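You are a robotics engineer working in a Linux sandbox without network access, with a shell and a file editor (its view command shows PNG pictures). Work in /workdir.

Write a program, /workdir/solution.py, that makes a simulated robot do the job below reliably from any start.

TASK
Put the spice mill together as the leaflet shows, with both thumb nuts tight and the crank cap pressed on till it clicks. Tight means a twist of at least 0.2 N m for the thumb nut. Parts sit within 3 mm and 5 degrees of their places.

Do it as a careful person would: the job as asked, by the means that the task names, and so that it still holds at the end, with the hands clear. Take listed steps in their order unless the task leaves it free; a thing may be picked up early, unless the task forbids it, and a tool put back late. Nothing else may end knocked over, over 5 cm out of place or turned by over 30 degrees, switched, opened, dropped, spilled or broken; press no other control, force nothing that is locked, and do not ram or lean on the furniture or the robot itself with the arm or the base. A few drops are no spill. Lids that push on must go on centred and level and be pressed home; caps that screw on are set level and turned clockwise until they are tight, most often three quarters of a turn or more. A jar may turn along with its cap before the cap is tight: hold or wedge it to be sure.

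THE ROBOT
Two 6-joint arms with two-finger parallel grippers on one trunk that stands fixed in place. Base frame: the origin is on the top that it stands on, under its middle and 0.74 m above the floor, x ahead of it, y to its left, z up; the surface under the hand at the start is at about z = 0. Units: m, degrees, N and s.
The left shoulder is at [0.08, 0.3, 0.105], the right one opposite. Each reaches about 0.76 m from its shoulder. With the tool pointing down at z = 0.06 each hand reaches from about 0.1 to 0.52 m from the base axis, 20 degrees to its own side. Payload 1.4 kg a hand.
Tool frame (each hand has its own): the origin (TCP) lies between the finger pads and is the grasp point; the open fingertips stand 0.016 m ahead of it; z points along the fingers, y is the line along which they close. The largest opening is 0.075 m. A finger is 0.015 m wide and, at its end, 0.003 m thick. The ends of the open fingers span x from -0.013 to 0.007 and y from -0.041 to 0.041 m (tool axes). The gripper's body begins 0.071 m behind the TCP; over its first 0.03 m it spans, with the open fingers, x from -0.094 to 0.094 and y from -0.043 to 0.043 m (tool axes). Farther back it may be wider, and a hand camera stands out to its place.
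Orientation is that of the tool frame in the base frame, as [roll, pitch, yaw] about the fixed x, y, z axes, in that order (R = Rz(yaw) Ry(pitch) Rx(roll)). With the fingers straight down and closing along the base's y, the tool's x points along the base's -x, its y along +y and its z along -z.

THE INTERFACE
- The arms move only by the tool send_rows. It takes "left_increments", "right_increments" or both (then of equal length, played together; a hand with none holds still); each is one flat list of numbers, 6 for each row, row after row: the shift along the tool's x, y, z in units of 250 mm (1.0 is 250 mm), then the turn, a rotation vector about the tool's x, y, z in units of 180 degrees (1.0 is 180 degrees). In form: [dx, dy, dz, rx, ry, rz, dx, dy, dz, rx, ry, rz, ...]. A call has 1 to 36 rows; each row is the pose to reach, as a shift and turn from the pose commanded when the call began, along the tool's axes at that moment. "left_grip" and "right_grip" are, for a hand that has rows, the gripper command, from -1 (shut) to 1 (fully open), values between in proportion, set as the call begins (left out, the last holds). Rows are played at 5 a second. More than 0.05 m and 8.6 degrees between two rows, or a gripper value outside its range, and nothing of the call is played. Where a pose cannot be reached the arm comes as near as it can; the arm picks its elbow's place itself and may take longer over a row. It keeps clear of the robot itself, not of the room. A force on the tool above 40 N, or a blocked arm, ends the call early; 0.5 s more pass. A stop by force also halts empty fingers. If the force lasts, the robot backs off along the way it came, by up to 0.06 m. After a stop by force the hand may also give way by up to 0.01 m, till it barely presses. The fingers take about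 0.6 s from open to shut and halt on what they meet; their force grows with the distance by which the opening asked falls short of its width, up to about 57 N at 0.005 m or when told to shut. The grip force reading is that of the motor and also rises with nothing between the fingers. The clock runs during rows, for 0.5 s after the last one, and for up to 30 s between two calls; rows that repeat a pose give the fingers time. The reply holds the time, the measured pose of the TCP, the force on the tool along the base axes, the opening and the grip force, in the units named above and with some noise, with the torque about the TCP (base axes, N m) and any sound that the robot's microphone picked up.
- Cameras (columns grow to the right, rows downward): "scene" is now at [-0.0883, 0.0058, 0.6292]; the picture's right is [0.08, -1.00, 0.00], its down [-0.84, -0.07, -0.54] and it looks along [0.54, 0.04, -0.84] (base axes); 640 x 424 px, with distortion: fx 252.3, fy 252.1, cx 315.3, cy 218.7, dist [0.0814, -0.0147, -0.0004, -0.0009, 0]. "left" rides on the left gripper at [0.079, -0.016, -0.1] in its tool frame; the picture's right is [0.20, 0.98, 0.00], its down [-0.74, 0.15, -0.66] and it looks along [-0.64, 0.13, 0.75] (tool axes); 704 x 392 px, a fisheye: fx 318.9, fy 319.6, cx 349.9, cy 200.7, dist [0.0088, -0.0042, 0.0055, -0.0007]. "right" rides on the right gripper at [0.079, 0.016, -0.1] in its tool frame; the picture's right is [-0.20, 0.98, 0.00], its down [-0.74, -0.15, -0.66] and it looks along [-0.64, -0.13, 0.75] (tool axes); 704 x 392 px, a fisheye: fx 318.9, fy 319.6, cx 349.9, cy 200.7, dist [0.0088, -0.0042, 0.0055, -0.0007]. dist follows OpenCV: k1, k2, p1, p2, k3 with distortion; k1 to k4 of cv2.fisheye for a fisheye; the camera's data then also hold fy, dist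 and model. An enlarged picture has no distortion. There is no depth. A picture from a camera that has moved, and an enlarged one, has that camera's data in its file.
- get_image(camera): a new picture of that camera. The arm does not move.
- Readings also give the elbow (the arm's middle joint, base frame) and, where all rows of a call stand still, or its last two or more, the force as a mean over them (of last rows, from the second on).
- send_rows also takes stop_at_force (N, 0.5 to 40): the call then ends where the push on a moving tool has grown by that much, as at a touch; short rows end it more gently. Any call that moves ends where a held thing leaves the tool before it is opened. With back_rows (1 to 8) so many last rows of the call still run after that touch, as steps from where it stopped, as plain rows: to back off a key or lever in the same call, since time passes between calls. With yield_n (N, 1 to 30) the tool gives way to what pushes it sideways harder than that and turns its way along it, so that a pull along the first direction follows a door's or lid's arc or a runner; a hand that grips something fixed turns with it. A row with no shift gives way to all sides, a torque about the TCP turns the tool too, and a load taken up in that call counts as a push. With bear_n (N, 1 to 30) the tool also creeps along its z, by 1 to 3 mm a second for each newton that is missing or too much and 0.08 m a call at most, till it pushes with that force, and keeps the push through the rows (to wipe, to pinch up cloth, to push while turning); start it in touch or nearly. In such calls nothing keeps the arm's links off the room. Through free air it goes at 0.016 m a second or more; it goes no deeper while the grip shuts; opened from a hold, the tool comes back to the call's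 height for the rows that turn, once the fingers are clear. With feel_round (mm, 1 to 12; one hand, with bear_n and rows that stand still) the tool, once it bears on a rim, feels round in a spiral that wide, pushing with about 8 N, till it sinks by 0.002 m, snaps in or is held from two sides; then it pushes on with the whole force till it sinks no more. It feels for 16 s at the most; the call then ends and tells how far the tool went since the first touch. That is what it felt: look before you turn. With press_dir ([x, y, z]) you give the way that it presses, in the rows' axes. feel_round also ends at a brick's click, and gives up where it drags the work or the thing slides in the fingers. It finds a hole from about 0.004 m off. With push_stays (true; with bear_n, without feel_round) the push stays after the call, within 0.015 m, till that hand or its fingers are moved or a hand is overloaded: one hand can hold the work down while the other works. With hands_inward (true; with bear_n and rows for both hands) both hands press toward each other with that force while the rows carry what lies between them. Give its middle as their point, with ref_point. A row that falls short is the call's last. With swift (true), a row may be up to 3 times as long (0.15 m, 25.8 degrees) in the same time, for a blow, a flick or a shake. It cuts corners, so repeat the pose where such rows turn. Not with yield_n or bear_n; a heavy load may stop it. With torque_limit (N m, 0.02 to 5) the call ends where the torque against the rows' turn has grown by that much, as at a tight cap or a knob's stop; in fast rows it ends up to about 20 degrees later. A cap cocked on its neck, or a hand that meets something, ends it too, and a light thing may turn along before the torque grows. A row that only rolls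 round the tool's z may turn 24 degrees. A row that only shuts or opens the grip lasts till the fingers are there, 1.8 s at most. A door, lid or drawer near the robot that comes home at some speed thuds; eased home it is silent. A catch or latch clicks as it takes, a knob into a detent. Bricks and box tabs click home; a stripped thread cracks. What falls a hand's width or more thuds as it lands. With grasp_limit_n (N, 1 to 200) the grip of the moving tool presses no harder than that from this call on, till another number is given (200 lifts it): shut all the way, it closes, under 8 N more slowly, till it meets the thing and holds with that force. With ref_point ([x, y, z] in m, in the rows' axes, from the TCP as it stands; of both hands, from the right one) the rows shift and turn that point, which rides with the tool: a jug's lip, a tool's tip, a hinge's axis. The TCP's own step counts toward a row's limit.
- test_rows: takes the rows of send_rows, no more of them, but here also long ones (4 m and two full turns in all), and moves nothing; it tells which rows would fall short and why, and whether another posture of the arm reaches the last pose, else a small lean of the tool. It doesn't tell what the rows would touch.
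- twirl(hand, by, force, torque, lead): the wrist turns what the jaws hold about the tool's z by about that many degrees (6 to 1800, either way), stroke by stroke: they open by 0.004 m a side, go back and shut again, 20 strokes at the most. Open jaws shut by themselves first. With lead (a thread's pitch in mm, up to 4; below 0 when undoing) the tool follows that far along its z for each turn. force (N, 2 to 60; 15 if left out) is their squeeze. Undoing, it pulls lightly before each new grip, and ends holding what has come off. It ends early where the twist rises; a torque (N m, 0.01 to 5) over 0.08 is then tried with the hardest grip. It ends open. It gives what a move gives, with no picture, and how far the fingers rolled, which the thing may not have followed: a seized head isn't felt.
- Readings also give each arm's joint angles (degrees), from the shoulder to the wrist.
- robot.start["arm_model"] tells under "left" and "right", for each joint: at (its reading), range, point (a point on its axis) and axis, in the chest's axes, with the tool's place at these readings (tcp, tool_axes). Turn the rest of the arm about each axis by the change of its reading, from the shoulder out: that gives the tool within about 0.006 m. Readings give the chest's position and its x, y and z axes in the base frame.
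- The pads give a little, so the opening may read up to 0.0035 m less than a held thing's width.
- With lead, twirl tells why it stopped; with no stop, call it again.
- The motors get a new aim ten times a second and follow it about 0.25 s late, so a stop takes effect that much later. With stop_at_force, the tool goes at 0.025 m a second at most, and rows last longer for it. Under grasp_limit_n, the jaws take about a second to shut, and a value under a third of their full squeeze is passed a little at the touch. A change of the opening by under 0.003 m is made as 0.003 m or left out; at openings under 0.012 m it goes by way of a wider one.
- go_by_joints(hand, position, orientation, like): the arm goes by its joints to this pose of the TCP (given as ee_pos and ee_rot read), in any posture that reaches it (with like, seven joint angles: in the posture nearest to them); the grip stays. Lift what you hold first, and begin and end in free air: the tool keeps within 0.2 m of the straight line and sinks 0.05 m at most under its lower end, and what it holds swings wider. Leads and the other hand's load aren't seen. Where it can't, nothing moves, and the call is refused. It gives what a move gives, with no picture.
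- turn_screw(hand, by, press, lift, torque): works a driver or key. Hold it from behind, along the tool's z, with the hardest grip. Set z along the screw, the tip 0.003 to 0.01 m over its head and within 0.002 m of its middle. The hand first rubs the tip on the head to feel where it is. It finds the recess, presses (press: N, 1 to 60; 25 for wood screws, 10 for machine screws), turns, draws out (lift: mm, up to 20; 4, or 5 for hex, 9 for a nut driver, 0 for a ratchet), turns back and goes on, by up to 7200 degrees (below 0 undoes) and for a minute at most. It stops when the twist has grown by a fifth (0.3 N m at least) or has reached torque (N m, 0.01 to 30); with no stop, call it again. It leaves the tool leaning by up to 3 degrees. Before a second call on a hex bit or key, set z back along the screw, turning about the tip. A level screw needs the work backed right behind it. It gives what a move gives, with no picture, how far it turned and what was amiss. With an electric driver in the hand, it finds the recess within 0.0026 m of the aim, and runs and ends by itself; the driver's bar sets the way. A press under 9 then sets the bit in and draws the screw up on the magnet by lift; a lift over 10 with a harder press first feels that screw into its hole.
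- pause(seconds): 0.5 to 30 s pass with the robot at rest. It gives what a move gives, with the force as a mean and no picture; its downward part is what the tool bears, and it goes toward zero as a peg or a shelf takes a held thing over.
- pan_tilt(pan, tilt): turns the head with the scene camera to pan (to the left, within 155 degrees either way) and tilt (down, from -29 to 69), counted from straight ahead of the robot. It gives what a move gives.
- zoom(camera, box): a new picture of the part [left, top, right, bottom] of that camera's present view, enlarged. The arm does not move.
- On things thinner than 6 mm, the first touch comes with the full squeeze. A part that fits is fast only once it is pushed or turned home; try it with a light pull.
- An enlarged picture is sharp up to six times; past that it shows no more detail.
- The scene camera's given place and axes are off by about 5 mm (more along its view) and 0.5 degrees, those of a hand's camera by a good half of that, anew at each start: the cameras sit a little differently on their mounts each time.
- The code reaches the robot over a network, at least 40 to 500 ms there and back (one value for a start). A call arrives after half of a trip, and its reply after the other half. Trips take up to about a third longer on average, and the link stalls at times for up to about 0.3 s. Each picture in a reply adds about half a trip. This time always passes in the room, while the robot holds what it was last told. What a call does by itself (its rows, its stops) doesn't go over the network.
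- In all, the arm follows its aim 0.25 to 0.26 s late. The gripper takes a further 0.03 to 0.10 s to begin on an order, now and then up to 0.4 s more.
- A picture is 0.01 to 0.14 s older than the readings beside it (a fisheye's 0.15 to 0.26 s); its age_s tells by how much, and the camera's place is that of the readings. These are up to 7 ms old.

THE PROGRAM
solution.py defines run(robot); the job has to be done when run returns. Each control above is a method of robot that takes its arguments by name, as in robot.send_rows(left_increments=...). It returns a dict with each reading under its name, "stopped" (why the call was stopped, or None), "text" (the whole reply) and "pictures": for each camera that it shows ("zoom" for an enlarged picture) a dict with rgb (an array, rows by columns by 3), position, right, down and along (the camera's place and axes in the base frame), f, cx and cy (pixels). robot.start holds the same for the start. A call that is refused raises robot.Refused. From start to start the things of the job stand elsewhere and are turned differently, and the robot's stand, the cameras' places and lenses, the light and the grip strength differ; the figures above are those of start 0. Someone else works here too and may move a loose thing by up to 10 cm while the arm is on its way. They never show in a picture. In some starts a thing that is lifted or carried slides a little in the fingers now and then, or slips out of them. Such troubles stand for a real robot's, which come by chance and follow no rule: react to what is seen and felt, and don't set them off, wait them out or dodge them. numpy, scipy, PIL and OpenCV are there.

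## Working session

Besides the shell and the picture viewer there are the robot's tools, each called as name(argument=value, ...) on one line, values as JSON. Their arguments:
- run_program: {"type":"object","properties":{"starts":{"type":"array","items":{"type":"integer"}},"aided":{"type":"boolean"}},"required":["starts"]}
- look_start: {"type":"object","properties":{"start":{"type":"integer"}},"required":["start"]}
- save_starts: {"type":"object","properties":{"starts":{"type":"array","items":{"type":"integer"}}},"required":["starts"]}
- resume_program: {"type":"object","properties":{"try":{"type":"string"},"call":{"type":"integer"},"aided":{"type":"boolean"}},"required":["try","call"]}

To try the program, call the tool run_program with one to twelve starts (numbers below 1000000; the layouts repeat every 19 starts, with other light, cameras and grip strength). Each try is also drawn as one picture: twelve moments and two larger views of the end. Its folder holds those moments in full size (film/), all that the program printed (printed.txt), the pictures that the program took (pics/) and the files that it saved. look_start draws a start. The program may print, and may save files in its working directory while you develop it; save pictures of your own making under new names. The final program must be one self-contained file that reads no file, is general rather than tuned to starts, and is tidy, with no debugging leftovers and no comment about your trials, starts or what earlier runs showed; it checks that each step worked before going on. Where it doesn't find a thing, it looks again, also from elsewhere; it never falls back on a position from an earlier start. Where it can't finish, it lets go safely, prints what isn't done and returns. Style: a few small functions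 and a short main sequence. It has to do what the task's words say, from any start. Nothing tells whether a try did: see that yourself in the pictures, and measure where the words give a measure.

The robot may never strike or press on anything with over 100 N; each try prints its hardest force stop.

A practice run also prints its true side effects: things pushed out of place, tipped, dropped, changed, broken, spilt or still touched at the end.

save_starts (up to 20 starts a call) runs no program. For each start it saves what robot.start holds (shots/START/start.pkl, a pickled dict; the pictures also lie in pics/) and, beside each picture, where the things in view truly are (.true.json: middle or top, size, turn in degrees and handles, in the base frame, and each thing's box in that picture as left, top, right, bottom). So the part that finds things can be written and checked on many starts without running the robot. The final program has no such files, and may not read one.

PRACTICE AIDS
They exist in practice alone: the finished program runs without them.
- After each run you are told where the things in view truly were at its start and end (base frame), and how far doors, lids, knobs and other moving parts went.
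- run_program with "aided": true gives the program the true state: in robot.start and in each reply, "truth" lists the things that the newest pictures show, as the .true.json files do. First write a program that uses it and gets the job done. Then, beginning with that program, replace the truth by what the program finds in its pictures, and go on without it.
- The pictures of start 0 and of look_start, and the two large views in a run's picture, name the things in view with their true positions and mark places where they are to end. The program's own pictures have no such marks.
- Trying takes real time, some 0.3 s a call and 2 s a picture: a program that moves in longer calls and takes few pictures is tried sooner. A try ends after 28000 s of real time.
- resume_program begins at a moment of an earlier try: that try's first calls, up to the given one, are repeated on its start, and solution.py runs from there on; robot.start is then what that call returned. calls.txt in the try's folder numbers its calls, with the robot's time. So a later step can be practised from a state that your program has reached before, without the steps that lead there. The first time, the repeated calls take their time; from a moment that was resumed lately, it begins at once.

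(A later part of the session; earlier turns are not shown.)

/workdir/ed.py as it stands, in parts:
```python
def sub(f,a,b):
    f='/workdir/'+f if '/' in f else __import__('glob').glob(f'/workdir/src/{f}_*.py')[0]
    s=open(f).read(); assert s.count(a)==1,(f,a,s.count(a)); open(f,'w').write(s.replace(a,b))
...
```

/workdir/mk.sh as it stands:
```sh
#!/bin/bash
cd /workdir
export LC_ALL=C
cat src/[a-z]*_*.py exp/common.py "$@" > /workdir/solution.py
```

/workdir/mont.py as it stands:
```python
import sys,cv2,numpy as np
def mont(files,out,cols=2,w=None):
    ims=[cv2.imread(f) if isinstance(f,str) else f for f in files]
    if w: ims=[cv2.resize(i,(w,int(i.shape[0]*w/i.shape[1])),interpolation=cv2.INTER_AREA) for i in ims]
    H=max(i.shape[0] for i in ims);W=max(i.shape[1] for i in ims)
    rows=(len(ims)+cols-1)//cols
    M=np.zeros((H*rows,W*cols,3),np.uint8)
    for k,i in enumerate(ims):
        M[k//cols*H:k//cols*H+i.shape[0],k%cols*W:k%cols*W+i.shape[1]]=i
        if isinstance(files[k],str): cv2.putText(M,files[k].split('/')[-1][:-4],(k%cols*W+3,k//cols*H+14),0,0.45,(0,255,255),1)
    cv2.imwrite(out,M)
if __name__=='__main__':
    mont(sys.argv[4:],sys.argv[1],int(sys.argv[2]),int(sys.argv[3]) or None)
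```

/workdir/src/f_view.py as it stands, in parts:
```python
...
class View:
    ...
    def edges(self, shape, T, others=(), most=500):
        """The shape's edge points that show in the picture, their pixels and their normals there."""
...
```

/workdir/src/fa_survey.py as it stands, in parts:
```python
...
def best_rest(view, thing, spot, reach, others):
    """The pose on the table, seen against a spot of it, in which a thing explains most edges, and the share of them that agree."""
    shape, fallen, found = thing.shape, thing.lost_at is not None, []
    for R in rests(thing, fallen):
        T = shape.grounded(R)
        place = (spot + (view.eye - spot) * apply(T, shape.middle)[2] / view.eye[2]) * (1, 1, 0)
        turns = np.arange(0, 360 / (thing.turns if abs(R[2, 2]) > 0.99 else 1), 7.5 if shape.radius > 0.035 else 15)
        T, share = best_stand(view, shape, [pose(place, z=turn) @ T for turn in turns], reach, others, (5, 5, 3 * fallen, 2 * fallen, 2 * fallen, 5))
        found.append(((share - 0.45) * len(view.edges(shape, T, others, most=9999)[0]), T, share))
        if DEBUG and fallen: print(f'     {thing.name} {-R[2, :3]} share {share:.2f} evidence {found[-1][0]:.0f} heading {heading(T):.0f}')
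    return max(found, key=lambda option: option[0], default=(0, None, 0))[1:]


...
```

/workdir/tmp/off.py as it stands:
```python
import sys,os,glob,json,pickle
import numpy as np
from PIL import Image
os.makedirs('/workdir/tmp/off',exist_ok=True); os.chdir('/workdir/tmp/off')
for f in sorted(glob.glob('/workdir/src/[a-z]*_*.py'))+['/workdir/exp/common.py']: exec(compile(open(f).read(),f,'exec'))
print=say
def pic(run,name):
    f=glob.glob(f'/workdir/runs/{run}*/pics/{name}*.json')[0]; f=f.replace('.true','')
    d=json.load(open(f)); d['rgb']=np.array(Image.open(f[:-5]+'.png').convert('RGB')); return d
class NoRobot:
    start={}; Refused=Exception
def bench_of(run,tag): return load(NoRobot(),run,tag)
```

```bash
cd /workdir && cat src/k_steps.py; cat exp/common.py; cat exp/drop.py
```

```text
# ---------------------------------------------------------------- the steps of the leaflet

TURNING = Grip(26, 7)


def fit_drawer(bench, drawer):
    if not bench.on_mill(drawer):
        slide_in(bench, drawer)
    push_home(bench, drawer, bench.mill.T @ drawer.seat @ pose((0.0483, 0, 0)))


def slide_in(bench, drawer):
    """Puts the drawer far enough into its slot to stay there."""
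    for part in bench.parts[1:]:
        if in_lane(bench, part) and part is not bench.spindle:
            fetch(bench, part, aside=True)
    arm, seat = fetch(bench, drawer)
    mouth, back, inward = seat @ pose((-0.042, 0, 0)), (0.093, 0, 0), seat[:3, 0]
    before = mouth @ pose((-0.014, 0, 0)) @ inv(arm.hold)
    bench.go(arm, next(moved(before, z=z) for z in (80, 55, 30, 10) if z == 10 or ease(arm, bench.room(arm), [moved(before, z=z)], 65) > 0))
    bench.sight(arm)
    arm.glide(moved(before, z=10))
    for side, up in ((0, 0), (0, -1), (1.4, 0), (-1.4, 0), (0, 1.5), (2.8, 0), (-2.8, 0)):
        aim = mouth @ pose((0, side * MM, up * MM))
        align(bench, arm, aim @ pose((-0.0042, 0, 0.008), y=1.5), (1.5, 0.5, 1.5, 1, 1, 1), back)
        align(bench, arm, aim @ pose((-0.0042, 0, 0.002), y=1.5), (1.5, 0.5, 2, 1, 1, 1), back, rounds=1)
        if advance(arm, aim @ pose((0.015, 0, 0.002), y=1.5), inward, 7) < 4 and advance(arm, aim @ pose((0.042, 0, 0.001)), inward, 14) < 8:
            return release(arm)
        arm.glide(mouth @ pose((-0.008, 0, 0.003)) @ inv(arm.hold), step=4)
    raise Trouble("the drawer does not go in")


def push_home(bench, drawer, home):
    """Pushes the drawer home by its knob with the shut fingers."""
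    tips, knob = Grip(0, 13), home @ pose((-0.025, 0, 0))
    plan = best_reach(bench, drawer, tips, knob, knob[:3, 0] * -60)
    arm = plan.arm
    bench.go(arm, knob @ pose((-0.062, 0, 0.012)) @ plan.tool, opening=0)
    bench.sight(arm)
    for x in (-60, -40, -20, 0):
        arm.glide(knob @ pose((x * MM, 0, 0)) @ plan.tool, step=4)
        if DEBUG: print('  poke', x, apart(knob @ plan.tool, arm.T, (0, 0, 0)), arm.force)
    arm.press(9 * knob[:3, 0], (0, 0, 0.01), shake=0.3)
    if DEBUG: print('  poke', apart(knob @ plan.tool, arm.T, (0, 0, 0)), arm.force)
    arm.glide(knob @ pose((-0.03, 0, 0.02)) @ plan.tool, step=4)
    arm.grip(40)
    confirm(bench, arm, drawer, home)


def fit_ring(bench, ring):
    arm, seat = fetch(bench, ring)
    bench.go(arm, moved(seat, z=28) @ inv(arm.hold))
    lower(bench, arm, seat, 13, -1, within=(0.5, 0.5, 1, 0.8, 0.8, 1))
    release(arm)
    confirm(bench, arm, ring, seat)


def fit_spindle(bench, spindle):
    arm, seat = fetch(bench, spindle)
    bench.go(arm, moved(seat, z=48) @ inv(arm.hold))
    align(bench, arm, moved(seat, z=37), (1, 1, 2, 1, 1, 3), rounds=2)
    advance(arm, moved(seat, z=12), DOWN, 9)
    lower(bench, arm, seat, 8.4, -1)
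    release(arm)
    confirm(bench, arm, spindle, seat)


def fit_hopper(bench, hopper):
    arm, seat = fetch(bench, hopper)
    bench.go(arm, moved(seat, z=104) @ inv(arm.hold))
    lower(bench, arm, seat, 41, 24, within=(0.8, 0.8, 2, 0.7, 0.7, 1), point=(0, 0, 0.04))
    lower(bench, arm, seat, 20.5, -1, within=(0.5, 0.5, 1.5, 0.7, 0.7, 0.5))
    release(arm)
    confirm(bench, arm, hopper, seat)


def fit_nut(bench, nut):
    if not bench.on_mill(nut):
        arm, seat = fetch(bench, nut)
        bench.go(arm, moved(seat, z=35) @ inv(arm.hold))
        lower(bench, arm, seat, 16.9, 8)
        release(arm)
    confirm(bench, screw_down(bench, nut), nut, bench.mill.T @ nut.seat)


def widest_swing(bench, nut):
    """The arm, tilt, middle heading and half stroke with which a nut on its stud is best turned."""
    options = []
    for arm in bench.arms:
        table = ease_table(arm, bench.room(arm, nut), TURNING, nut, bench.mill.T @ nut.seat, (0, 0, 10))
        for half in range(15, 91, 15):
            least = grey_erosion(table, (1, half * 2 // 15 + 1), mode="wrap")
            i, j = np.unravel_index(least.argmax(), least.shape)
            options.append((1.5 * min(least[i, j], 5) + 0.1 * half - 99 * (least[i, j] < 0), arm, TILTS[i], ALL_ROUND[j], half))
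    if DEBUG: print('swing', [(round(float(o[0]), 1), o[1].name, *o[2:]) for o in options if o[0] > 0])
    return max(options, key=lambda option: option[0])[1:]


def arc(first, last, step):
    """Tool poses, step degrees apart, on the clockwise turn about an upright axis that leads from one pose to another."""
    move = last @ inv(first)
    pivot, turn = pose((*np.linalg.solve(np.eye(2) - move[:2, :2], move[:2, 3]), 0)), heading(move) % 360 - 360
    return [pivot @ pose((0, 0, move[2, 3] * s), z=turn * s) @ inv(pivot) @ first for s in np.linspace(0, 1, int(-turn / step) + 2)]


def ribs(bench, arm, nut):
    """The phase (complex) of the ribs on the side of a nut that faces the camera, at several heights."""
    view = arm.look(apply(nut.T, NUT.middle), 0.02)
    nut.T, share = view.locate(NUT, nut.T, (2, 2, 3, 0, 0, 0), others=bench.blinds(nut, view), guesses=1)
    if DEBUG: print(f'    ribs {share:.2f}', apart(bench.mill.T @ nut.seat, nut.T, (0, 0, 0))[:3], round(arm.opening, 1), end='')
    if share < 0.5 or abs(arm.opening - 25) > 2.5:
        raise Trouble("the thumb nut is not in the fingers")
    a = np.arctan2(*(view.eye - nut.T[:3, 3])[1::-1]) + np.linspace(-1, 1, 150)
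    rings = MM * np.array([np.c_[r * np.cos(a), r * np.sin(a), z + 0 * a] for r, z in RIB_RINGS])
    colours = cv2.remap(view.rgb, view.pixels(nut.T[:3, 3] + rings).astype(np.float32), None, cv2.INTER_LINEAR)
    return np.gradient(np.log(colours.sum(2) + 20.0), axis=1) * np.hanning(len(a)) @ np.exp(1j * RIBS * a)


def is_tight(bench, arm, nut):
    """Whether the nut stands still while the hand, with its hardest grip, twists it twice by half a rib."""
    before = ribs(bench, arm, nut)
    for _ in range(2):
        axis = pose(nut.T[:3, 3])
        arm.follow([axis @ pose(z=-share * 180 / RIBS) @ inv(axis) @ arm.T for share in (0.5, 1)])
        after = ribs(bench, arm, nut)
        if DEBUG: print(' turned', round(np.angle(after @ before.conj(), deg=True) / RIBS, 1), round(abs(after @ before.conj()) / norm(after) / norm(before), 2))
        if abs(np.angle(after @ before.conj(), deg=True)) / RIBS > 2:
            return False
        before = after
    return True


def screw_down(bench, nut):
    """Runs a nut down its stud, stroke by stroke, until it is tight; gives the arm that did it."""
    arm, tilt, middle, half = widest_swing(bench, nut)
    seat = bench.mill.T @ nut.seat
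    first, last = (seat @ TURNING.tool(middle + turn, tilt) @ pose((-MM, 0, 0)) for turn in (half, -half))
    nut.T = moved(seat, z=4)
    bench.go(arm, moved(last, z=30), opening=42)
    bench.sight(arm)
    if not bench.spot(arm, nut, (1, 1, 4, 3, 3, 1)):
        bench.lose(nut)
        raise Trouble("the thumb nut is not on its stud")
    arm.glide(last, step=4)
    bench.sight(arm)
    readings = inverse(arm.side, last) - arm.offset
    arm.follow([moved(T, z=4) for T in arc(first, last, 7)[::-1]])
    bench.sight(arm)
    path = arc(first, moved(forward(arm.side, readings + arm.offset), z=-0.5), 20 - 0.3 * tilt)
    for _ in range(1800 // half):
        arm.settle(path[0], (0, 0, 0.01), (1.8, 1.8, 1.8, 2, 2, 6), tries=3)
        arm.grip(0, grasp_limit_n=200)
        if is_tight(bench, arm, nut):
            let_go(arm)
            return arm
        arm.follow(path[1:], swift=True)
        arm.relax()
        arm.grip(40)
        arm.follow(path[::-1], swift=True)
    raise Trouble("the thumb nut does not get tight")


def find_tip(bench, arm):
    """Measures where the top of the spindle stands; gives how its hexagon is turned."""
    spindle = bench.spindle
    spindle.T = bench.mill.T @ spindle.seat
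    bench.sight(arm)
    view = arm.look(apply(spindle.T, TIP.middle), 0.015)
    others = bench.blinds(spindle, view)
    centred = view.locate(TIP, spindle.T, (1.2, 1.2, 0.3, 0, 0, 20), others=others)[0]
    poses = [pose(centred[:3, 3], z=heading(spindle.T) + turn) for turn in range(-30, 30, 6)]
    fits = [view.fit(TIP, T, T, (1, 1, 0.3, 0, 0, 4), T, others, 0.3) for T in poses]
    T, share = max(fits, key=lambda found: found[1])
    if DEBUG: print('  hex', np.array([f[1] for f in fits]), apart(spindle.T, T, (0, 0, 0)), snap(view, [(TIP, T, others)], 'hex'))
    if share < 0.4:
        raise Trouble("the top of the spindle is not to be seen")
    spindle.T = T
    return (heading(inv(bench.mill.T) @ T) + 30) % 60 - 30


def fit_crank(bench, crank):
    arm, seat = fetch(bench, crank)
    bench.go(arm, moved(seat, z=48) @ inv(arm.hold))
    turn = find_tip(bench, arm)
    turn = max((turn, turn - np.copysign(60, turn)),
               key=lambda a: min(4, joint_room(arm, moved(seat, z=28) @ pose(z=a) @ inv(arm.hold))) - 0.02 * abs(a))
    seat = moved(seat, *(bench.spindle.T - seat)[:2, 3] / MM)
    arm.glide(moved(seat, z=28) @ pose(z=turn) @ inv(arm.hold), step=6)
    lower(bench, arm, seat @ pose(z=turn), 19.7, -1, within=(0.5, 0.5, 1, 0.8, 0.8, 1.5))
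    here = pose((arm.T @ arm.hold)[:3, 3], z=heading(seat))
    arm.follow([here @ pose(z=a) @ inv(arm.hold) for a in np.linspace(turn, -np.clip(turn, -7, 7), 10)])
    arm.settle(here @ inv(arm.hold), arm.hold[:3, 3], (1.5, 1.5, 2, 1.5, 1.5, 0.7))
    release(arm)
    confirm(bench, arm, crank, seat, play=6)
    if DEBUG: show_truth(bench, 'mill crank', 'burr spindle')


def fit_cap(bench, cap):
    arm, seat = fetch(bench, cap)
    bench.go(arm, moved(seat, z=35) @ inv(arm.hold))
    find_tip(bench, arm)
    seat = moved(seat, *(bench.spindle.T - seat)[:2, 3] / MM)
    arm.sounds = ""
    lower(bench, arm, seat, 8.6, 5)
    for force in range(8, 25, 3):
        if "snap" in arm.sounds or norm(apart(seat, arm.T @ arm.hold, (0, 0, 0))[:2]) > 6 or height(arm, seat) < -6:
            break
        arm.press(DOWN * force, arm.hold[:3, 3])
        if DEBUG: print('  press', force, apart(seat, arm.T @ arm.hold, (0, 0, 0)), arm.force)
    if "snap" not in arm.sounds:
        raise Trouble("the cap does not click")
    release(arm)
    if DEBUG: bench.sight(arm); bias(bench, arm, cap, 'seat', seat); show_truth(bench, 'mill crank', 'burr spindle', 'crank cap')


def point_crank(bench):
    """Turns the crank, by its knob between the fingers, till it points as the leaflet shows."""
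    crank, seat, knob = bench.crank, bench.mill.T @ bench.crank.seat, Grip(21, 18, 70, (0, 15, 30, 150, 165, 180, 195, 210, 330, 345))
    plan = best_reach(bench, crank, knob, seat)
    arm, tool = plan.arm, plan.tool
    bench.go(arm, standoff(CRANK, seat, tool, 25), opening=60)
    for _ in range(4):
        bench.sight(arm)
        crank.T = pose(seat[:3, 3], z=heading(crank.T))
        if not bench.spot(arm, crank, (0.7, 0.7, 0.7, 1, 1, 6)):
            raise Trouble("the crank is not to be seen")
        if DEBUG: print('  pointing', heading(inv(seat) @ crank.T)); show_truth(bench, 'mill crank')
        if abs(heading(inv(seat) @ crank.T)) < 2:
            return
        arm.glide(seat @ tool, step=4)
        bench.sight(arm)
        arm.settle(seat @ tool, (0, 0, 0.01), (0.7, 0.7, 1.5, 1.5, 1.5, 3))
        arm.grip(18, grasp_limit_n=8)
        arm.grip(60)
        arm.glide(standoff(CRANK, seat, tool, 10))
    raise Trouble("the crank does not point as the leaflet shows")


# ---------------------------------------------------------------- the job

def get_ready(bench):
    for arm in bench.arms:
        arm.wake()
    bench.find_mill()
    bench.find_leaflet()
    bench.survey()
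    bench.calibrate()
    if DEBUG: report(bench); save(bench, 'wake')


def install(bench, part, step):
    bench.update()
    step(bench, part)
    part.fitted = True
    if DEBUG: save(bench, str(bench.parts.index(part)))


def withdraw(bench):
    bench.rest(*bench.arms)


def persist(bench, action, *things):
    """Does an action, and after a mishap begins it anew; tells whether it worked in the end."""
    for arm in bench.arms:
        arm.mishaps.clear()
    for _ in range(TRIES):
        try:
            free_hands(bench)
            action(bench, *things)
            return True
        except (Trouble, bench.robot.Refused) as trouble:
            print(f"Mishap: {trouble}.")
            for arm in bench.arms:
                arm.mishaps.append(arm.q)
                arm.sure = False
            if DEBUG: say(bench.robot.n, str(trouble)[:150])
    return False


def run(robot):
    if DEBUG: robot = Tap(robot)
    bench = Bench(robot)
    if persist(bench, get_ready):
        go_on(bench)


def go_on(bench):
    steps = (fit_drawer, fit_ring, fit_spindle, fit_hopper, fit_nut, fit_nut, fit_crank, fit_cap)
    for part, step in zip(bench.parts, steps):
        if not part.fitted and not persist(bench, install, part, step):
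            break
    if bench.cap.fitted:
        persist(bench, point_crank)
    persist(bench, withdraw)
    left = [part.name for part in bench.parts if not part.fitted]
    print("Not fitted: " + ", ".join(left) + "." if left else "The mill is put together.")
    if DEBUG: say(left); show_truth(bench, *NAME)


import pickle,time
DEBUG=1
TRIES=7
np.set_printoptions(precision=2,suppress=True,linewidth=200)
SN=[0]
say=print
LOG=open('log.txt','w')
def print(*a,**k): say(*a,**k,file=LOG,flush=True)
def snap(v,items,tag):
    im=v.rgb[...,::-1].copy()
    for shape,T,others in items:
        p,uv,n=v.edges(shape,T,others,most=1500)
        if len(uv):
            o,t=v.match(uv,n,1.5)
            for u,tt in zip(uv,t): cv2.circle(im,tuple(int(x) for x in u*16),14,(0,255,0) if tt>.3 else (0,0,255),-1,cv2.LINE_AA,4)
    SN[0]+=1; cv2.imwrite(f'd{SN[0]:03d}_{tag}.jpg',im); return f'#{SN[0]}'
NAME={'mill drawer':0,'ring burr':1,'burr spindle':2,'brass hopper':3,'thumb nut':4,'mill crank':6,'crank cap':7}
def tpose(t):
    n=t['name']; c=t['centre']; T=pose((c[0],c[1],max(t['foot_top_z'][0],0)),z=t['yaw'])
    if n=='mill drawer': return T@pose(z=90)@pose((-0.034,0,0))
    if n in('ring burr',): return T@pose(z=90)
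    if n=='burr spindle': return T@pose(z=90)
    if n=='mill crank': return T@pose((-0.0355,0,0))
    if n=='leaflet': return T@pose(z=90)@pose((-0.096,0,0))
    return T
def show_truth(b,*names):
    r=b.robot.get_image(camera='scene')
    for t in r.get('truth',[]):
        if t['name'] in names: print('TRUTH',t['name'],apply(inv(b.mill.T),t['centre'])*1000,t['yaw'],t.get('tilt'),t['foot_top_z'])
def report(b):
    for t in (b.mill,b.block,b.leaflet,*b.parts):
        if t.T is None: print('  ',t.name,'MISSING'); continue
        near=[x for x in b.robot.truth.values() if t.name.split()[-1] in x['name'] and t.name!='mill' and (t.name!='crank' or 'cap' not in x['name'])]
        x=min(near,key=lambda x:norm(tpose(x)[:2,3]-t.T[:2,3])) if near else None
        print('  ',t.name,t.T[:3,3]*1000,round(heading(t.T)),apart(tpose(x),t.T,(0,0,0)) if x else '')
class Tap:
    def __init__(s,robot,n=0): s.r=robot; s.n=n; s.start=robot.start; s.Refused=robot.Refused; s.truth={}; s.t=0
    def __getattr__(s,k):
        f=getattr(s.r,k)
        def g(**kw):
            s.n+=1; r=f(**kw); s.last=r; s.t=r.get('time',s.t)
            for x in r.get('truth',[]): s.truth[x['name']+(str(np.round(x['centre'],2)) if x['name']=='thumb nut' else '')]=x
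            t=r['text']
            if r.get('stopped'): print('   STOP',s.n,r['stopped'])
            for l in t.split('\n'):
                if not l.startswith(('time','left_','right_','chest','head pan','taken','stops so far','left joints allow','right joints allow')) and l!=r.get('stopped') and 'f, cx and cy' not in l: print('   NOTE',s.n,k,l[:300],{x:r[x] for x in r if not x.startswith(('time','left_','right_','chest','head','text','stopped','pictures','truth','left joints','right joints'))})
            return r
        return g
def save(b,tag):
    st=dict(n=b.robot.n,things=[{k:v for k,v in vars(t).items() if k in('T','fitted','lost_at')} for t in (b.mill,b.block,b.leaflet,*b.parts)],
      arms=[{k:(b.parts.index(v) if k=='part' and v else v.data if k=='lens' else {} if k=='reply' else v) for k,v in vars(a).items() if k!='robot'} for a in b.arms],
      rest={k:v for k,v in vars(b).items() if isinstance(v,(np.ndarray,int,float,bool))})
    pickle.dump(st,open(f'ck_{tag}.pkl','wb')); print('CHECKPOINT',tag,b.robot.n,'t',b.robot.t)
def load(robot,run,tag):
    import glob
    st=pickle.load(open(glob.glob(f'/workdir/runs/{run}*/ck_{tag}.pkl')[0],'rb'))
    global Arm
    keep=Arm; Arm=lambda *a:None
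    b=Bench(Tap(robot,st['n'])); Arm=keep; vars(b).update({k:v for k,v in st['rest'].items() if k!='last_seen'})
    for t,d in zip((b.mill,b.block,b.leaflet,*b.parts),st['things']): vars(t).update(d)
    b.arms=[]
    for d in st['arms']:
        a=Arm.__new__(Arm); a.sounds=''; a.width=0; a.asked=75; a.mishaps=[]; vars(a).update(d); a.robot=b.robot; a.lens=View(d['lens'],a.mount); a.part=None if d['part'] is None else b.parts[d['part']]; b.arms.append(a)
    return b

LAG=open('lag.txt','w')
def laglog(a,before,aims):
    import sys
    say(sys._getframe(2).f_code.co_name,a.side,a.part.name.replace(' ','_') if a.part else '-',*np.r_[before,a.motors,a.aim-a.offset,a.force].round(2),file=LAG,flush=True)

def bias(b,arm,part,tag,T0=None):
    T0=part.T if T0 is None else T0
    v=arm.look(apply(part.T,part.shape.middle),part.shape.radius+4*MM)
    T,s=v.locate(part.shape,part.T,(6,6,6,1,1,1),others=b.blinds(part,v))
    m0,m=apply(T0,part.shape.middle),apply(T,part.shape.middle); ray=unit(m0-v.eye)
    print(f'  BIAS {tag} {part.name} {s:.2f} along {(m-m0)@ray/MM:.2f} of {norm(m0-v.eye)/MM:.0f}',(m-m0)/MM,'in tool',apply(inv(arm.T),m)/MM)

def nut_truth(b,arm,nut):
    arm.look(apply(nut.T,nut.shape.middle),0.03)
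    ts=[t for t in b.robot.last.get('truth',[]) if t['name']=='thumb nut' and norm(np.array(t['centre'])-nut.T[:3,3])<0.04]
    return ts and (ts[0]['centre'][2],ts[0]['yaw'],ts[0].get('tilt'))

def keep_view(b,view,part,spot):
    pickle.dump(dict(data=view.data,T=view.T,blinds=[(next((k for k,v in globals().items() if v is s),None),T) for s,T in view.blinds],part=b.parts.index(part),PT=part.T,spot=spot,truth=b.robot.last.get('truth')),open(f'view_{b.robot.n}.pkl','wb'))

RNG=None
real_update=Bench.update
def true_of(b,part):
    r=b.robot.get_image(camera='scene'); key={'drawer':'mill drawer','ring burr':'ring burr','spindle':'burr spindle','hopper':'brass hopper','crank':'mill crank'}.get(part.name,part.name)
    ts=[t for t in r.get('truth',[]) if t['name']==key]
    ts.sort(key=lambda t:-min([norm(np.array(t['centre'])-p.T[:3,3]) for p in b.parts if p is not part and p.name==part.name and p.T is not None],default=0))
    return [((np.array(t['centre'])*1000).round(),t['yaw'],t.get('tilt')) for t in ts[:1]]
def update(b):
    lost=[p for p in b.parts if p.lost_at is not None]
    if lost:
        b.rest(*b.arms)
        for p in lost: print('TRUE',p.name,*true_of(b,p))
    real_update(b)
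    for p in lost: print('FOUND',p.name,None if p.T is None else ((apply(p.T,p.shape.middle)*1000).round(),round(lean(p.T))), 'call',b.robot.n)
Bench.update=update
DROPS={}
real_fetch=fetch
def fetch(bench,part,aside=False):
    global RNG
    RNG=RNG or np.random.default_rng(int(abs(bench.mill.T[:2,3]).sum()*1e7))
    arm,T=real_fetch(bench,part,aside)
    if aside or DROPS.get(part,0)>=NDROP.get(part.name,0): return arm,T
    DROPS[part]=DROPS.get(part,0)+1
    room,places=bench.room(arm),free_places(bench,part); opts=[]
    for _ in range(400):
        a=RNG.uniform(0,360); R=pose(z=RNG.uniform(0,360))@pose(z=a)@pose(y=RNG.uniform(20,80))@pose(z=-a)
        P=moved(pose(places[RNG.integers(len(places))])@part.shape.grounded(R),z=RNG.uniform(25,90))@inv(arm.hold)
        if ease(arm,room,[P],75)>5: opts.append(P); break
    if not opts: return arm,T
    bench.go(arm,opts[0]); arm.grip(75)
    print('DROP',part.name,'call',bench.robot.n,'lean',round(lean(arm.T@arm.hold)),apply(arm.T@arm.hold,part.shape.middle)*1000)
    save(bench,f'drop{bench.parts.index(part)}_{DROPS[part]}')
    part.T,arm.part=arm.T@arm.hold,None; bench.lose(part); bench.update()
    return fetch(bench,part)
NDROP={'drawer':1,'spindle':1,'hopper':1}
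```

```bash
cd /workdir && cat tmp/r5.py && cat ed.py && cat tmp/d.sh && cat res.sh && ls runs | tail -30
```

```text
exec(open('/workdir/tmp/off.py').read())
DEBUG=0
parts=new_parts()
for f in sorted(glob.glob('/workdir/runs/05*/view_*.pkl')):
    d=pickle.load(open(f,'rb')); part=parts[d['part']]
    if sys.argv[1] not in part.name: continue
    v=View(d['data'],d['T']); m=apply(d['PT'],part.shape.middle)
    ts=[t for t in d['truth'] or [] if t['name']==part.name and norm(np.array(t['centre'])-m)<.04]
    out=[]
    for R in rests(part,True):
        T=part.shape.grounded(R); spot=d['spot']
        place=(spot+(v.eye-spot)*apply(T,part.shape.middle)[2]/v.eye[2])*(1,1,0)
        turns=np.arange(0,360/(part.turns if abs(R[2,2])>.99 else 1),15)
        T,s=best_stand(v,part.shape,[pose(place,z=t)@T for t in turns],22,(),(5,5,3,2,2,5))
        out.append((round(lean(R)),s,len(v.edges(part.shape,T,(),9999)[0])))
    tl=ts[0]['tilt'] if ts else -1
    k=int(np.argmin([abs(o[0]-tl) for o in out])); mg=lambda g:g(out[k])-max(g(o) for i,o in enumerate(out) if i!=k)
    print(f[14:],tl,' '.join(f'{a}:{s:.2f}/{n}' for a,s,n in out),f'| {mg(lambda o:o[1]):.2f} {mg(lambda o:o[1]+.1*np.log(o[2]+1)):.2f}',flush=True)
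def sub(f,a,b):
    f='/workdir/'+f if '/' in f else __import__('glob').glob(f'/workdir/src/{f}_*.py')[0]
    s=open(f).read(); assert s.count(a)==1,(f,a,s.count(a)); open(f,'w').write(s.replace(a,b))
def cut(f,a,b,new):
    f=__import__('glob').glob(f'/workdir/src/{f}_*.py')[0]
    s=open(f).read(); assert s.count(a)==1,(f,a,s.count(a)); i=s.index(a); j=s.index(b,i+1) if b else len(s); open(f,'w').write(s[:i]+new+s[j:])
for r in /workdir/runs/$1*; do echo "== $r"; grep -E "^(DROP|TRUE|FOUND|turn|Mishap|Not fitted|GAVE|UPRIGHT|   STOP)" $r/log.txt | sed 's/array//g; s/[][()]//g; s/\.,/,/g; s/  */ /g; s/thumb //; s/crank cap/cap/; s/ring burr/ring/' | cut -c1-110 | awk '{printf "%s%s", ($1=="FOUND"||$1=="UPRIGHT"?" | ":"\n"), $0}'; echo; done
#!/bin/bash
cd /workdir; sed "s/RUN/$1/; s/TAG/$2/" exp/go.py > tmp/go.py; ./mk.sh tmp/go.py; grep "CHECKPOINT $2 " runs/$1*/log.txt
049_start2
049_start3
049_start4
049_start8
049_start9
050_start10
050_start11
050_start12
050_start13
050_start14
050_start15
050_start16
050_start18
050_start4
050_start8
050_start9
051_start20
051_start21
051_start22
051_start24
052_start20
052_start21
052_start22
052_start24
053_start10
053_start20
053_start21
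053_start22
053_start24
053_start7
```

```bash
cd /workdir && python3 - <<'E'
from ed import *
sub('fa','found.append(((share - 0.45) * len(view.edges(shape, T, others, most=9999)[0]), T, share))','found.append((share + 0.15 * np.log1p(len(view.edges(shape, T, others, most=9999)[0])), T, share))')
sub('fa','evidence {found[-1][0]:.0f}','evidence {found[-1][0]:.2f}')
sub('fa','in which a thing explains most edges, and the share of them that agree.','in which a thing fits best by many edges, and the share of them that agree.')
E
sed -i 's/o\[1\]+.1\*np/o[1]+.15*np/' tmp/r5.py; for p in cap nut ring; do python3 tmp/r5.py $p | awk '{print $NF}' | sort -n | head -4 | tr '\n' ' '; echo; done; ./mk.sh exp/drop.py
```

```text
0.09 0.17 0.17 0.20 
0.04 0.10 0.11 0.13 
0.12 0.14 0.33 0.36 
```

run_program(starts=[20,21,10], aided=true)

```text
start 20: the program ran to its end; ended at 1167 s after 595 calls; force stops 0; side effects: none; picture: runs/054_start20/film.png
truly, at the start (base frame, m): mill drawer middle [0.176, -0.065, 0.02], turned -177.0 degrees; ring burr middle [0.395, 0.071, 0.013], turned -12.0 degrees; burr spindle middle [0.254, 0.168, 0.063], turned -123.0 degrees; brass hopper middle [0.548, -0.31, 0.032], turned 50.0 degrees; mill crank middle [0.327, -0.386, 0.016], turned -93.0 degrees; thumb nut middle [0.464, 0.012, 0.009], turned 167.0 degrees; thumb nut middle [0.36, -0.204, 0.009], turned 98.0 degrees; crank cap middle [0.119, 0.124, 0.009], turned -164.0 degrees; spindle block middle [0.254, 0.168, 0.008], turned -123.0 degrees; leaflet middle [0.623, 0.175, 0.133], turned -90.0 degrees; wooden key middle [0.315, 0.711, 0.006], turned -87.0 degrees
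truly, at the end (base frame, m): mill drawer middle [0.29, -0.071, 0.029], turned -90.0 degrees; ring burr middle [0.325, -0.069, 0.073], turned -30.0 degrees; burr spindle middle [0.123, 0.032, 0.009], turned -59.0 degrees; brass hopper middle [0.548, -0.31, 0.032], turned 50.0 degrees; mill crank middle [0.327, -0.386, 0.016], turned -93.0 degrees; thumb nut middle [0.464, 0.012, 0.009], turned 167.0 degrees; thumb nut middle [0.36, -0.204, 0.009], turned 98.0 degrees; crank cap middle [0.119, 0.124, 0.009], turned -164.0 degrees; spindle block middle [0.254, 0.168, 0.008], turned -123.0 degrees
245 the spindle is not to be found
308 the spindle is not to be found
373 the spindle is not to be found
427 the spindle is not where it was
491 the spindle is not to be found
528 the spindle is not where it was
590 the spindle is not to be found
['spindle', 'hopper', 'thumb nut', 'thumb nut', 'crank', 'crank cap']

start 21: the program ran to its end; ended at 1889 s after 936 calls; force stops 0; side effects: none; picture: runs/054_start21/film.png
truly, at the start (base frame, m): mill drawer middle [0.189, -0.232, 0.02], turned -86.0 degrees; ring burr middle [0.473, 0.069, 0.013], turned -155.0 degrees; burr spindle middle [0.303, 0.144, 0.063], turned -112.0 degrees; brass hopper middle [0.334, -0.474, 0.032], turned -178.0 degrees; mill crank middle [0.255, -0.337, 0.016], turned 143.0 degrees; thumb nut middle [0.403, 0.06, 0.009], turned 9.0 degrees; thumb nut middle [0.199, -0.432, 0.009], turned 16.0 degrees; crank cap middle [0.104, 0.04, 0.009], turned -80.0 degrees; spindle block middle [0.303, 0.144, 0.008], turned -112.0 degrees; leaflet middle [0.629, 0.08, 0.133], turned -90.0 degrees; wooden key middle [0.315, 0.661, 0.006], turned -87.0 degrees; wooden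 key middle [0.315, 0.713, 0.006], turned -93.0 degrees
truly, at the end (base frame, m): mill drawer middle [0.29, -0.12, 0.029], turned -90.0 degrees; ring burr middle [0.324, -0.12, 0.073], turned 150.0 degrees; burr spindle middle [0.324, -0.12, 0.107], turned -90.0 degrees; brass hopper middle [0.324, -0.12, 0.106], turned -45.0 degrees; mill crank middle [0.323, -0.157, 0.157], turned -92.0 degrees; thumb nut middle [0.376, -0.171, 0.086], turned 32.0 degrees; thumb nut middle [0.274, -0.069, 0.086], turned 141.0 degrees; crank cap middle [0.324, -0.121, 0.163], turned -22.0 degrees; spindle block middle [0.303, 0.144, 0.008], turned -112.0 degrees
145 the ring burr is not where it was
915 the crank does not point as the leaflet shows
[]

start 10: the program ran to its end; ended at 2234 s after 1076 calls; force stops 0; side effects: none; picture: runs/054_start10/film.png
truly, at the start (base frame, m): mill drawer middle [0.199, 0.334, 0.02], turned 164.0 degrees; ring burr middle [0.392, 0.195, 0.013], turned 88.0 degrees; burr spindle middle [0.222, 0.183, 0.063], turned -101.0 degrees; brass hopper middle [0.325, -0.164, 0.032], turned 97.0 degrees; mill crank middle [0.421, -0.029, 0.016], turned 20.0 degrees; thumb nut middle [0.04, -0.129, 0.009], turned 129.0 degrees; thumb nut middle [0.317, 0.153, 0.009], turned 171.0 degrees; crank cap middle [0.161, -0.024, 0.009], turned -63.0 degrees; leaflet middle [0.549, 0.296, 0.133], turned -86.0 degrees; spindle block middle [0.222, 0.183, 0.008], turned -101.0 degrees
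truly, at the end (base frame, m): mill drawer middle [0.24, 0.03, 0.029], turned -90.0 degrees; ring burr middle [0.275, 0.03, 0.073], turned 150.0 degrees; burr spindle middle [0.275, 0.029, 0.107], turned -30.0 degrees; brass hopper middle [0.275, 0.029, 0.106], turned 135.0 degrees; mill crank middle [0.275, -0.008, 0.157], turned -90.0 degrees; thumb nut middle [0.224, 0.081, 0.086], turned -45.0 degrees; thumb nut middle [0.326, -0.021, 0.086], turned -157.0 degrees; crank cap middle [0.275, 0.028, 0.163], turned 40.0 degrees; leaflet middle [0.549, 0.296, 0.133], turned -86.0 degrees; spindle block middle [0.222, 0.184, 0.008], turned -101.0 degrees
515 the fingers do not get round the thumb nut
[]
```

```bash
cd /workdir && bash tmp/d.sh 054; grep -n -A40 "^DROP spindle" runs/054_start20/log.txt | cut -c1-150 | head -70
```

```text
== /workdir/runs/054_start10

DROP drawer call 99 lean 51 424.14 -361.1 102.17
TRUE drawer 551, -375, 17, 29.0, 176 | FOUND drawer 558, -378, 16, 176 call 104
turn drawer 0.07, 0, 1 10.0 right tilts 25 61 lean 176 90 0.54 -0.35 0.45 -0.32
TRUE drawer 458, -301, 57, -30.0, 90 | FOUND drawer 466, -304, 55, 90 call 129
turn drawer 1, 0, 0 8.0 right tilts 20 20 lean 90 90 0.46 -0.32 0.19 -0.17
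TRUE drawer 183, -155, 57, 0.0, 90 | FOUND drawer 189, -155, 56, 90 call 152
turn drawer 1, 0, 0 10.0 left tilts 54 36 lean 90 0 0.19 -0.17 0.23 0.39
DROP spindle call 302 lean 52 186.7 -147.89 92.67
TRUE spindle 160, -98, 9, -156.0, 95 | FOUND spindle 163, -96, 7, 93 call 333
turn spindle 1, 0, 0.078 6.1 left tilts 27 66 lean 93 0 0.18 -0.15 0.28 0.03
DROP hopper call 384 lean 47 463.36 -267.32 107.11
TRUE hopper 450, -284, 32, 64.0, 0 | FOUND hopper 455, -286, 32, 0 call 389
Mishap: the fingers do not get round the nut.
== /workdir/runs/054_start20

DROP drawer call 67 lean 58 337.15 360.08 76.71
TRUE drawer 355, 301, 20, 82.0, 0 | FOUND drawer 348, 309, 21, 0 call 72
DROP spindle call 185 lean 24 188.09 59.08 105.42
TRUE spindle 123, 32, 9, -59.0, 95 | FOUND spindle None call 245
Mishap: the spindle is not to be found.
TRUE spindle 123, 32, 9, -59.0, 95 | FOUND spindle None call 308
Mishap: the spindle is not to be found.
TRUE spindle 123, 32, 9, -59.0, 95 | FOUND spindle None call 373
Mishap: the spindle is not to be found.
TRUE spindle 123, 32, 9, -59.0, 95 | FOUND spindle 543, -34, 7, 96 call 424
turn spindle 1, 0, 0.078 -6.6 left tilts 29 66 lean 96 0 0.6 -0.02 0.33 -0.07
Mishap: the spindle is not where it was.
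TRUE spindle 123, 32, 9, -59.0, 95 | FOUND spindle None call 491
Mishap: the spindle is not to be found.
TRUE spindle 123, 32, 9, -59.0, 95 | FOUND spindle 125, 37, 9, 94 call 525
turn spindle 1, 0, 0.078 8.3 left tilts 28 66 lean 94 0 0.09 -0.01 0.33 -0.07
Mishap: the spindle is not where it was.
TRUE spindle 123, 32, 9, -59.0, 95 | FOUND spindle None call 590
Mishap: the spindle is not to be found.
Not fitted: spindle, hopper, nut, thumb nut, crank, cap.
== /workdir/runs/054_start21

DROP drawer call 82 lean 79 368.59 328.71 134.45
TRUE drawer 399, 289, 20, 179.0, 0 | FOUND drawer 402, 278, 19, 1 call 87
Mishap: the ring is not where it was.
TRUE ring 495, 122, 13, -149.0, 0 | FOUND ring 496, 106, 13, 1 call 155
DROP spindle call 223 lean 54 393.89 -299.91 85.56
TRUE spindle 415, -336, 9, -165.0, 95 | FOUND spindle 402, -345, 9, 95 call 231
turn spindle 1, 0, 0.078 2.6 right tilts 35 60 lean 95 0 0.4 -0.29 0.32 -0.13
DROP hopper call 304 lean 56 457.9 -386.33 164.28
TRUE hopper 485, -366, 32, -154.0, 0 | FOUND hopper 473, -379, 28, 1 call 309
Mishap: the crank does not point as the leaflet shows.
156:DROP spindle call 185 lean 24 [188.09  59.08 105.42]
157-CHECKPOINT drop2_1 185 t 377.2
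158-TRUE spindle (array([123.,  32.,   9.]), -59.0, 95)
159-  check block shown 1.00 share 0.88
160-  check hopper shown 1.00 share 0.81
161-  check thumb nut shown 1.00 share 0.73
162-  check thumb nut shown 1.00 share 0.75
163-  check crank shown 1.00 share 0.85
164-  check crank cap shown 0.99 share 0.97
165-  patch [ 0.05 -0.57] 1468 None #56
166-     spindle [ 1.   -0.    0.08] share 0.31 evidence 1.23 heading 57
167-  patch [0.26 0.18] 982 block #57
168-  spindle 0.12218508977917772
169-  spindle 0.1311076948459478
170-     spindle [ 1.   -0.    0.08] share 0.38 evidence 1.16 heading -126
171-  patch [ 0.51 -0.31] 312 None #58
172-  patch [0.45 0.02] 25 None #59
173-  spindle 0.0
174-  spindle 0.04976186030333732
175-     spindle [ 1.   -0.    0.08] share 0.20 evidence 0.96 heading -92
176-  patch [ 0.59 -0.01] 423 None #60
177-  patch [0.16 0.05] 57 None #61
178-  spindle 0.18141691785000447
179-     spindle [ 1.   -0.    0.08] share 0.49 evidence 0.90 heading -89
180-  patch [0.14 0.05] 220 None #62
181-  spindle 0.0
182-     spindle [ 1.   -0.    0.08] share 0.59 evidence 1.32 heading -141
183-    spindle [1.   0.   0.02] share 0.59 shown 0.80 filled 0.09 of patch 0.46
184-  patch [0.11 0.03] 191 None #63
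185-  patch [ 0.55 -0.02] 146 None #64
186-  patch [ 0.42 -0.07] 90 None #65
187-  spindle 0.10127999438205991
188-     spindle [ 1.   -0.    0.08] share 0.40 evidence 1.27 heading -139
189-  patch [0.16 0.05] 134 None #66
190-  spindle 0.2632175421488089
191-     spindle [ 1.   -0.    0.08] share 0.59 evidence 1.23 heading -96
192-    spindle [ 1.   -0.    0.08] share 0.59 shown 0.56 filled 0.00 of patch 0.00
193-  patch [0.45 0.02] 117 None #67
194-  patch [0.3  0.03] 36 None #68
195-  spindle 0.0
196-     spindle [ 1.   -0.    0.08] share 0.35 evidence 1.07 heading 169
```

```bash
cd /workdir && rm -f tmp/a.png; r=runs/054_start20; python3 mont.py tmp/a.png 3 1500 $r/d056* $r/d061* $r/d062* $r/d063* $r/d066* $r/film/*11*; ls $r/film $r/pics | head -30; grep -n "spindle" $r/log.txt | sed -n 25,200p | grep -B2 -A6 "FOUND spindle (" | cut -c1-170
```

```text
runs/054_start20/film:
00_0s.png
01_57s.png
02_156s.png
03_296s.png
04_481s.png
05_590s.png
06_745s.png
07_857s.png
08_975s.png
09_1032s.png
10_1108s.png
11_1167s.png

runs/054_start20/pics:
000_left.json
000_left.png
000_right.json
000_right.png
000_scene.json
000_scene.png
007_zoom.json
007_zoom.png
012_zoom.json
012_zoom.png
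015_scene.json
015_scene.png
016_zoom.json
016_zoom.png
017_scene.json
347:    spindle [ 1.  -0.   0.1] share 0.63 shown 0.98 filled 0.52 of patch 0.29
348:  patch [0.63 0.02] 1427 spindle #125
349:FOUND spindle (array([543., -34.,   7.]), 96) call 424
350:turn spindle (1, 0, 0.078) -6.6 left tilts 29 66 lean 96 0 [ 0.6  -0.02] [ 0.33 -0.07]
351:  spot spindle 0.17 [-10.13   8.96  -0.49   0.03  -0.03  -1.6 ] #126
352:Mishap: the spindle is not where it was.
353:TRUE spindle (array([123.,  32.,   9.]), -59.0, 95)
361:     spindle [ 1.   -0.    0.08] share 0.31 evidence 1.22 heading 58
363:  spindle 0.12623042153502018
--
434:    spindle [1.   0.   0.08] share 0.72 shown 0.82 filled 0.08 of patch 0.39
435:  patch [0.12 0.04] 183 spindle #155
436:FOUND spindle (array([125.,  37.,   9.]), 94) call 525
437:turn spindle (1, 0, 0.078) 8.3 left tilts 28 66 lean 94 0 [ 0.09 -0.01] [ 0.33 -0.07]
438:  spot spindle 0.19 [-1.34 -0.94 -0.82  0.01  0.06 -1.49] #156
439:Mishap: the spindle is not where it was.
440:TRUE spindle (array([123.,  32.,   9.]), -59.0, 95)
448:     spindle [ 1.   -0.    0.08] share 0.32 evidence 1.23 heading 57
450:  spindle 0.11851739915981399
```

View /workdir/tmp/a.png

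```text
read_image /workdir/tmp/a.png failed: ret.returncode=1, ret.stderr=b'convert: the picture is 4500x4500 pixels; each side may be at most 4096\n'
```

```bash
cd /workdir && rm -f tmp/a.png; cat mont.py; r=runs/054_start20; python3 mont.py tmp/a.png 3 480 $r/d056* $r/d061* $r/d062* $r/d063* $r/d066* $r/d155* $r/d156* $r/film/11_* $r/d125*
```

```text
import sys,cv2,numpy as np
def mont(files,out,cols=2,w=None):
    ims=[cv2.imread(f) if isinstance(f,str) else f for f in files]
    if w: ims=[cv2.resize(i,(w,int(i.shape[0]*w/i.shape[1])),interpolation=cv2.INTER_AREA) for i in ims]
    H=max(i.shape[0] for i in ims);W=max(i.shape[1] for i in ims)
    rows=(len(ims)+cols-1)//cols
    M=np.zeros((H*rows,W*cols,3),np.uint8)
    for k,i in enumerate(ims):
        M[k//cols*H:k//cols*H+i.shape[0],k%cols*W:k%cols*W+i.shape[1]]=i
        if isinstance(files[k],str): cv2.putText(M,files[k].split('/')[-1][:-4],(k%cols*W+3,k//cols*H+14),0,0.45,(0,255,255),1)
    cv2.imwrite(out,M)
if __name__=='__main__':
    mont(sys.argv[4:],sys.argv[1],int(sys.argv[2]),int(sys.argv[3]) or None)
```

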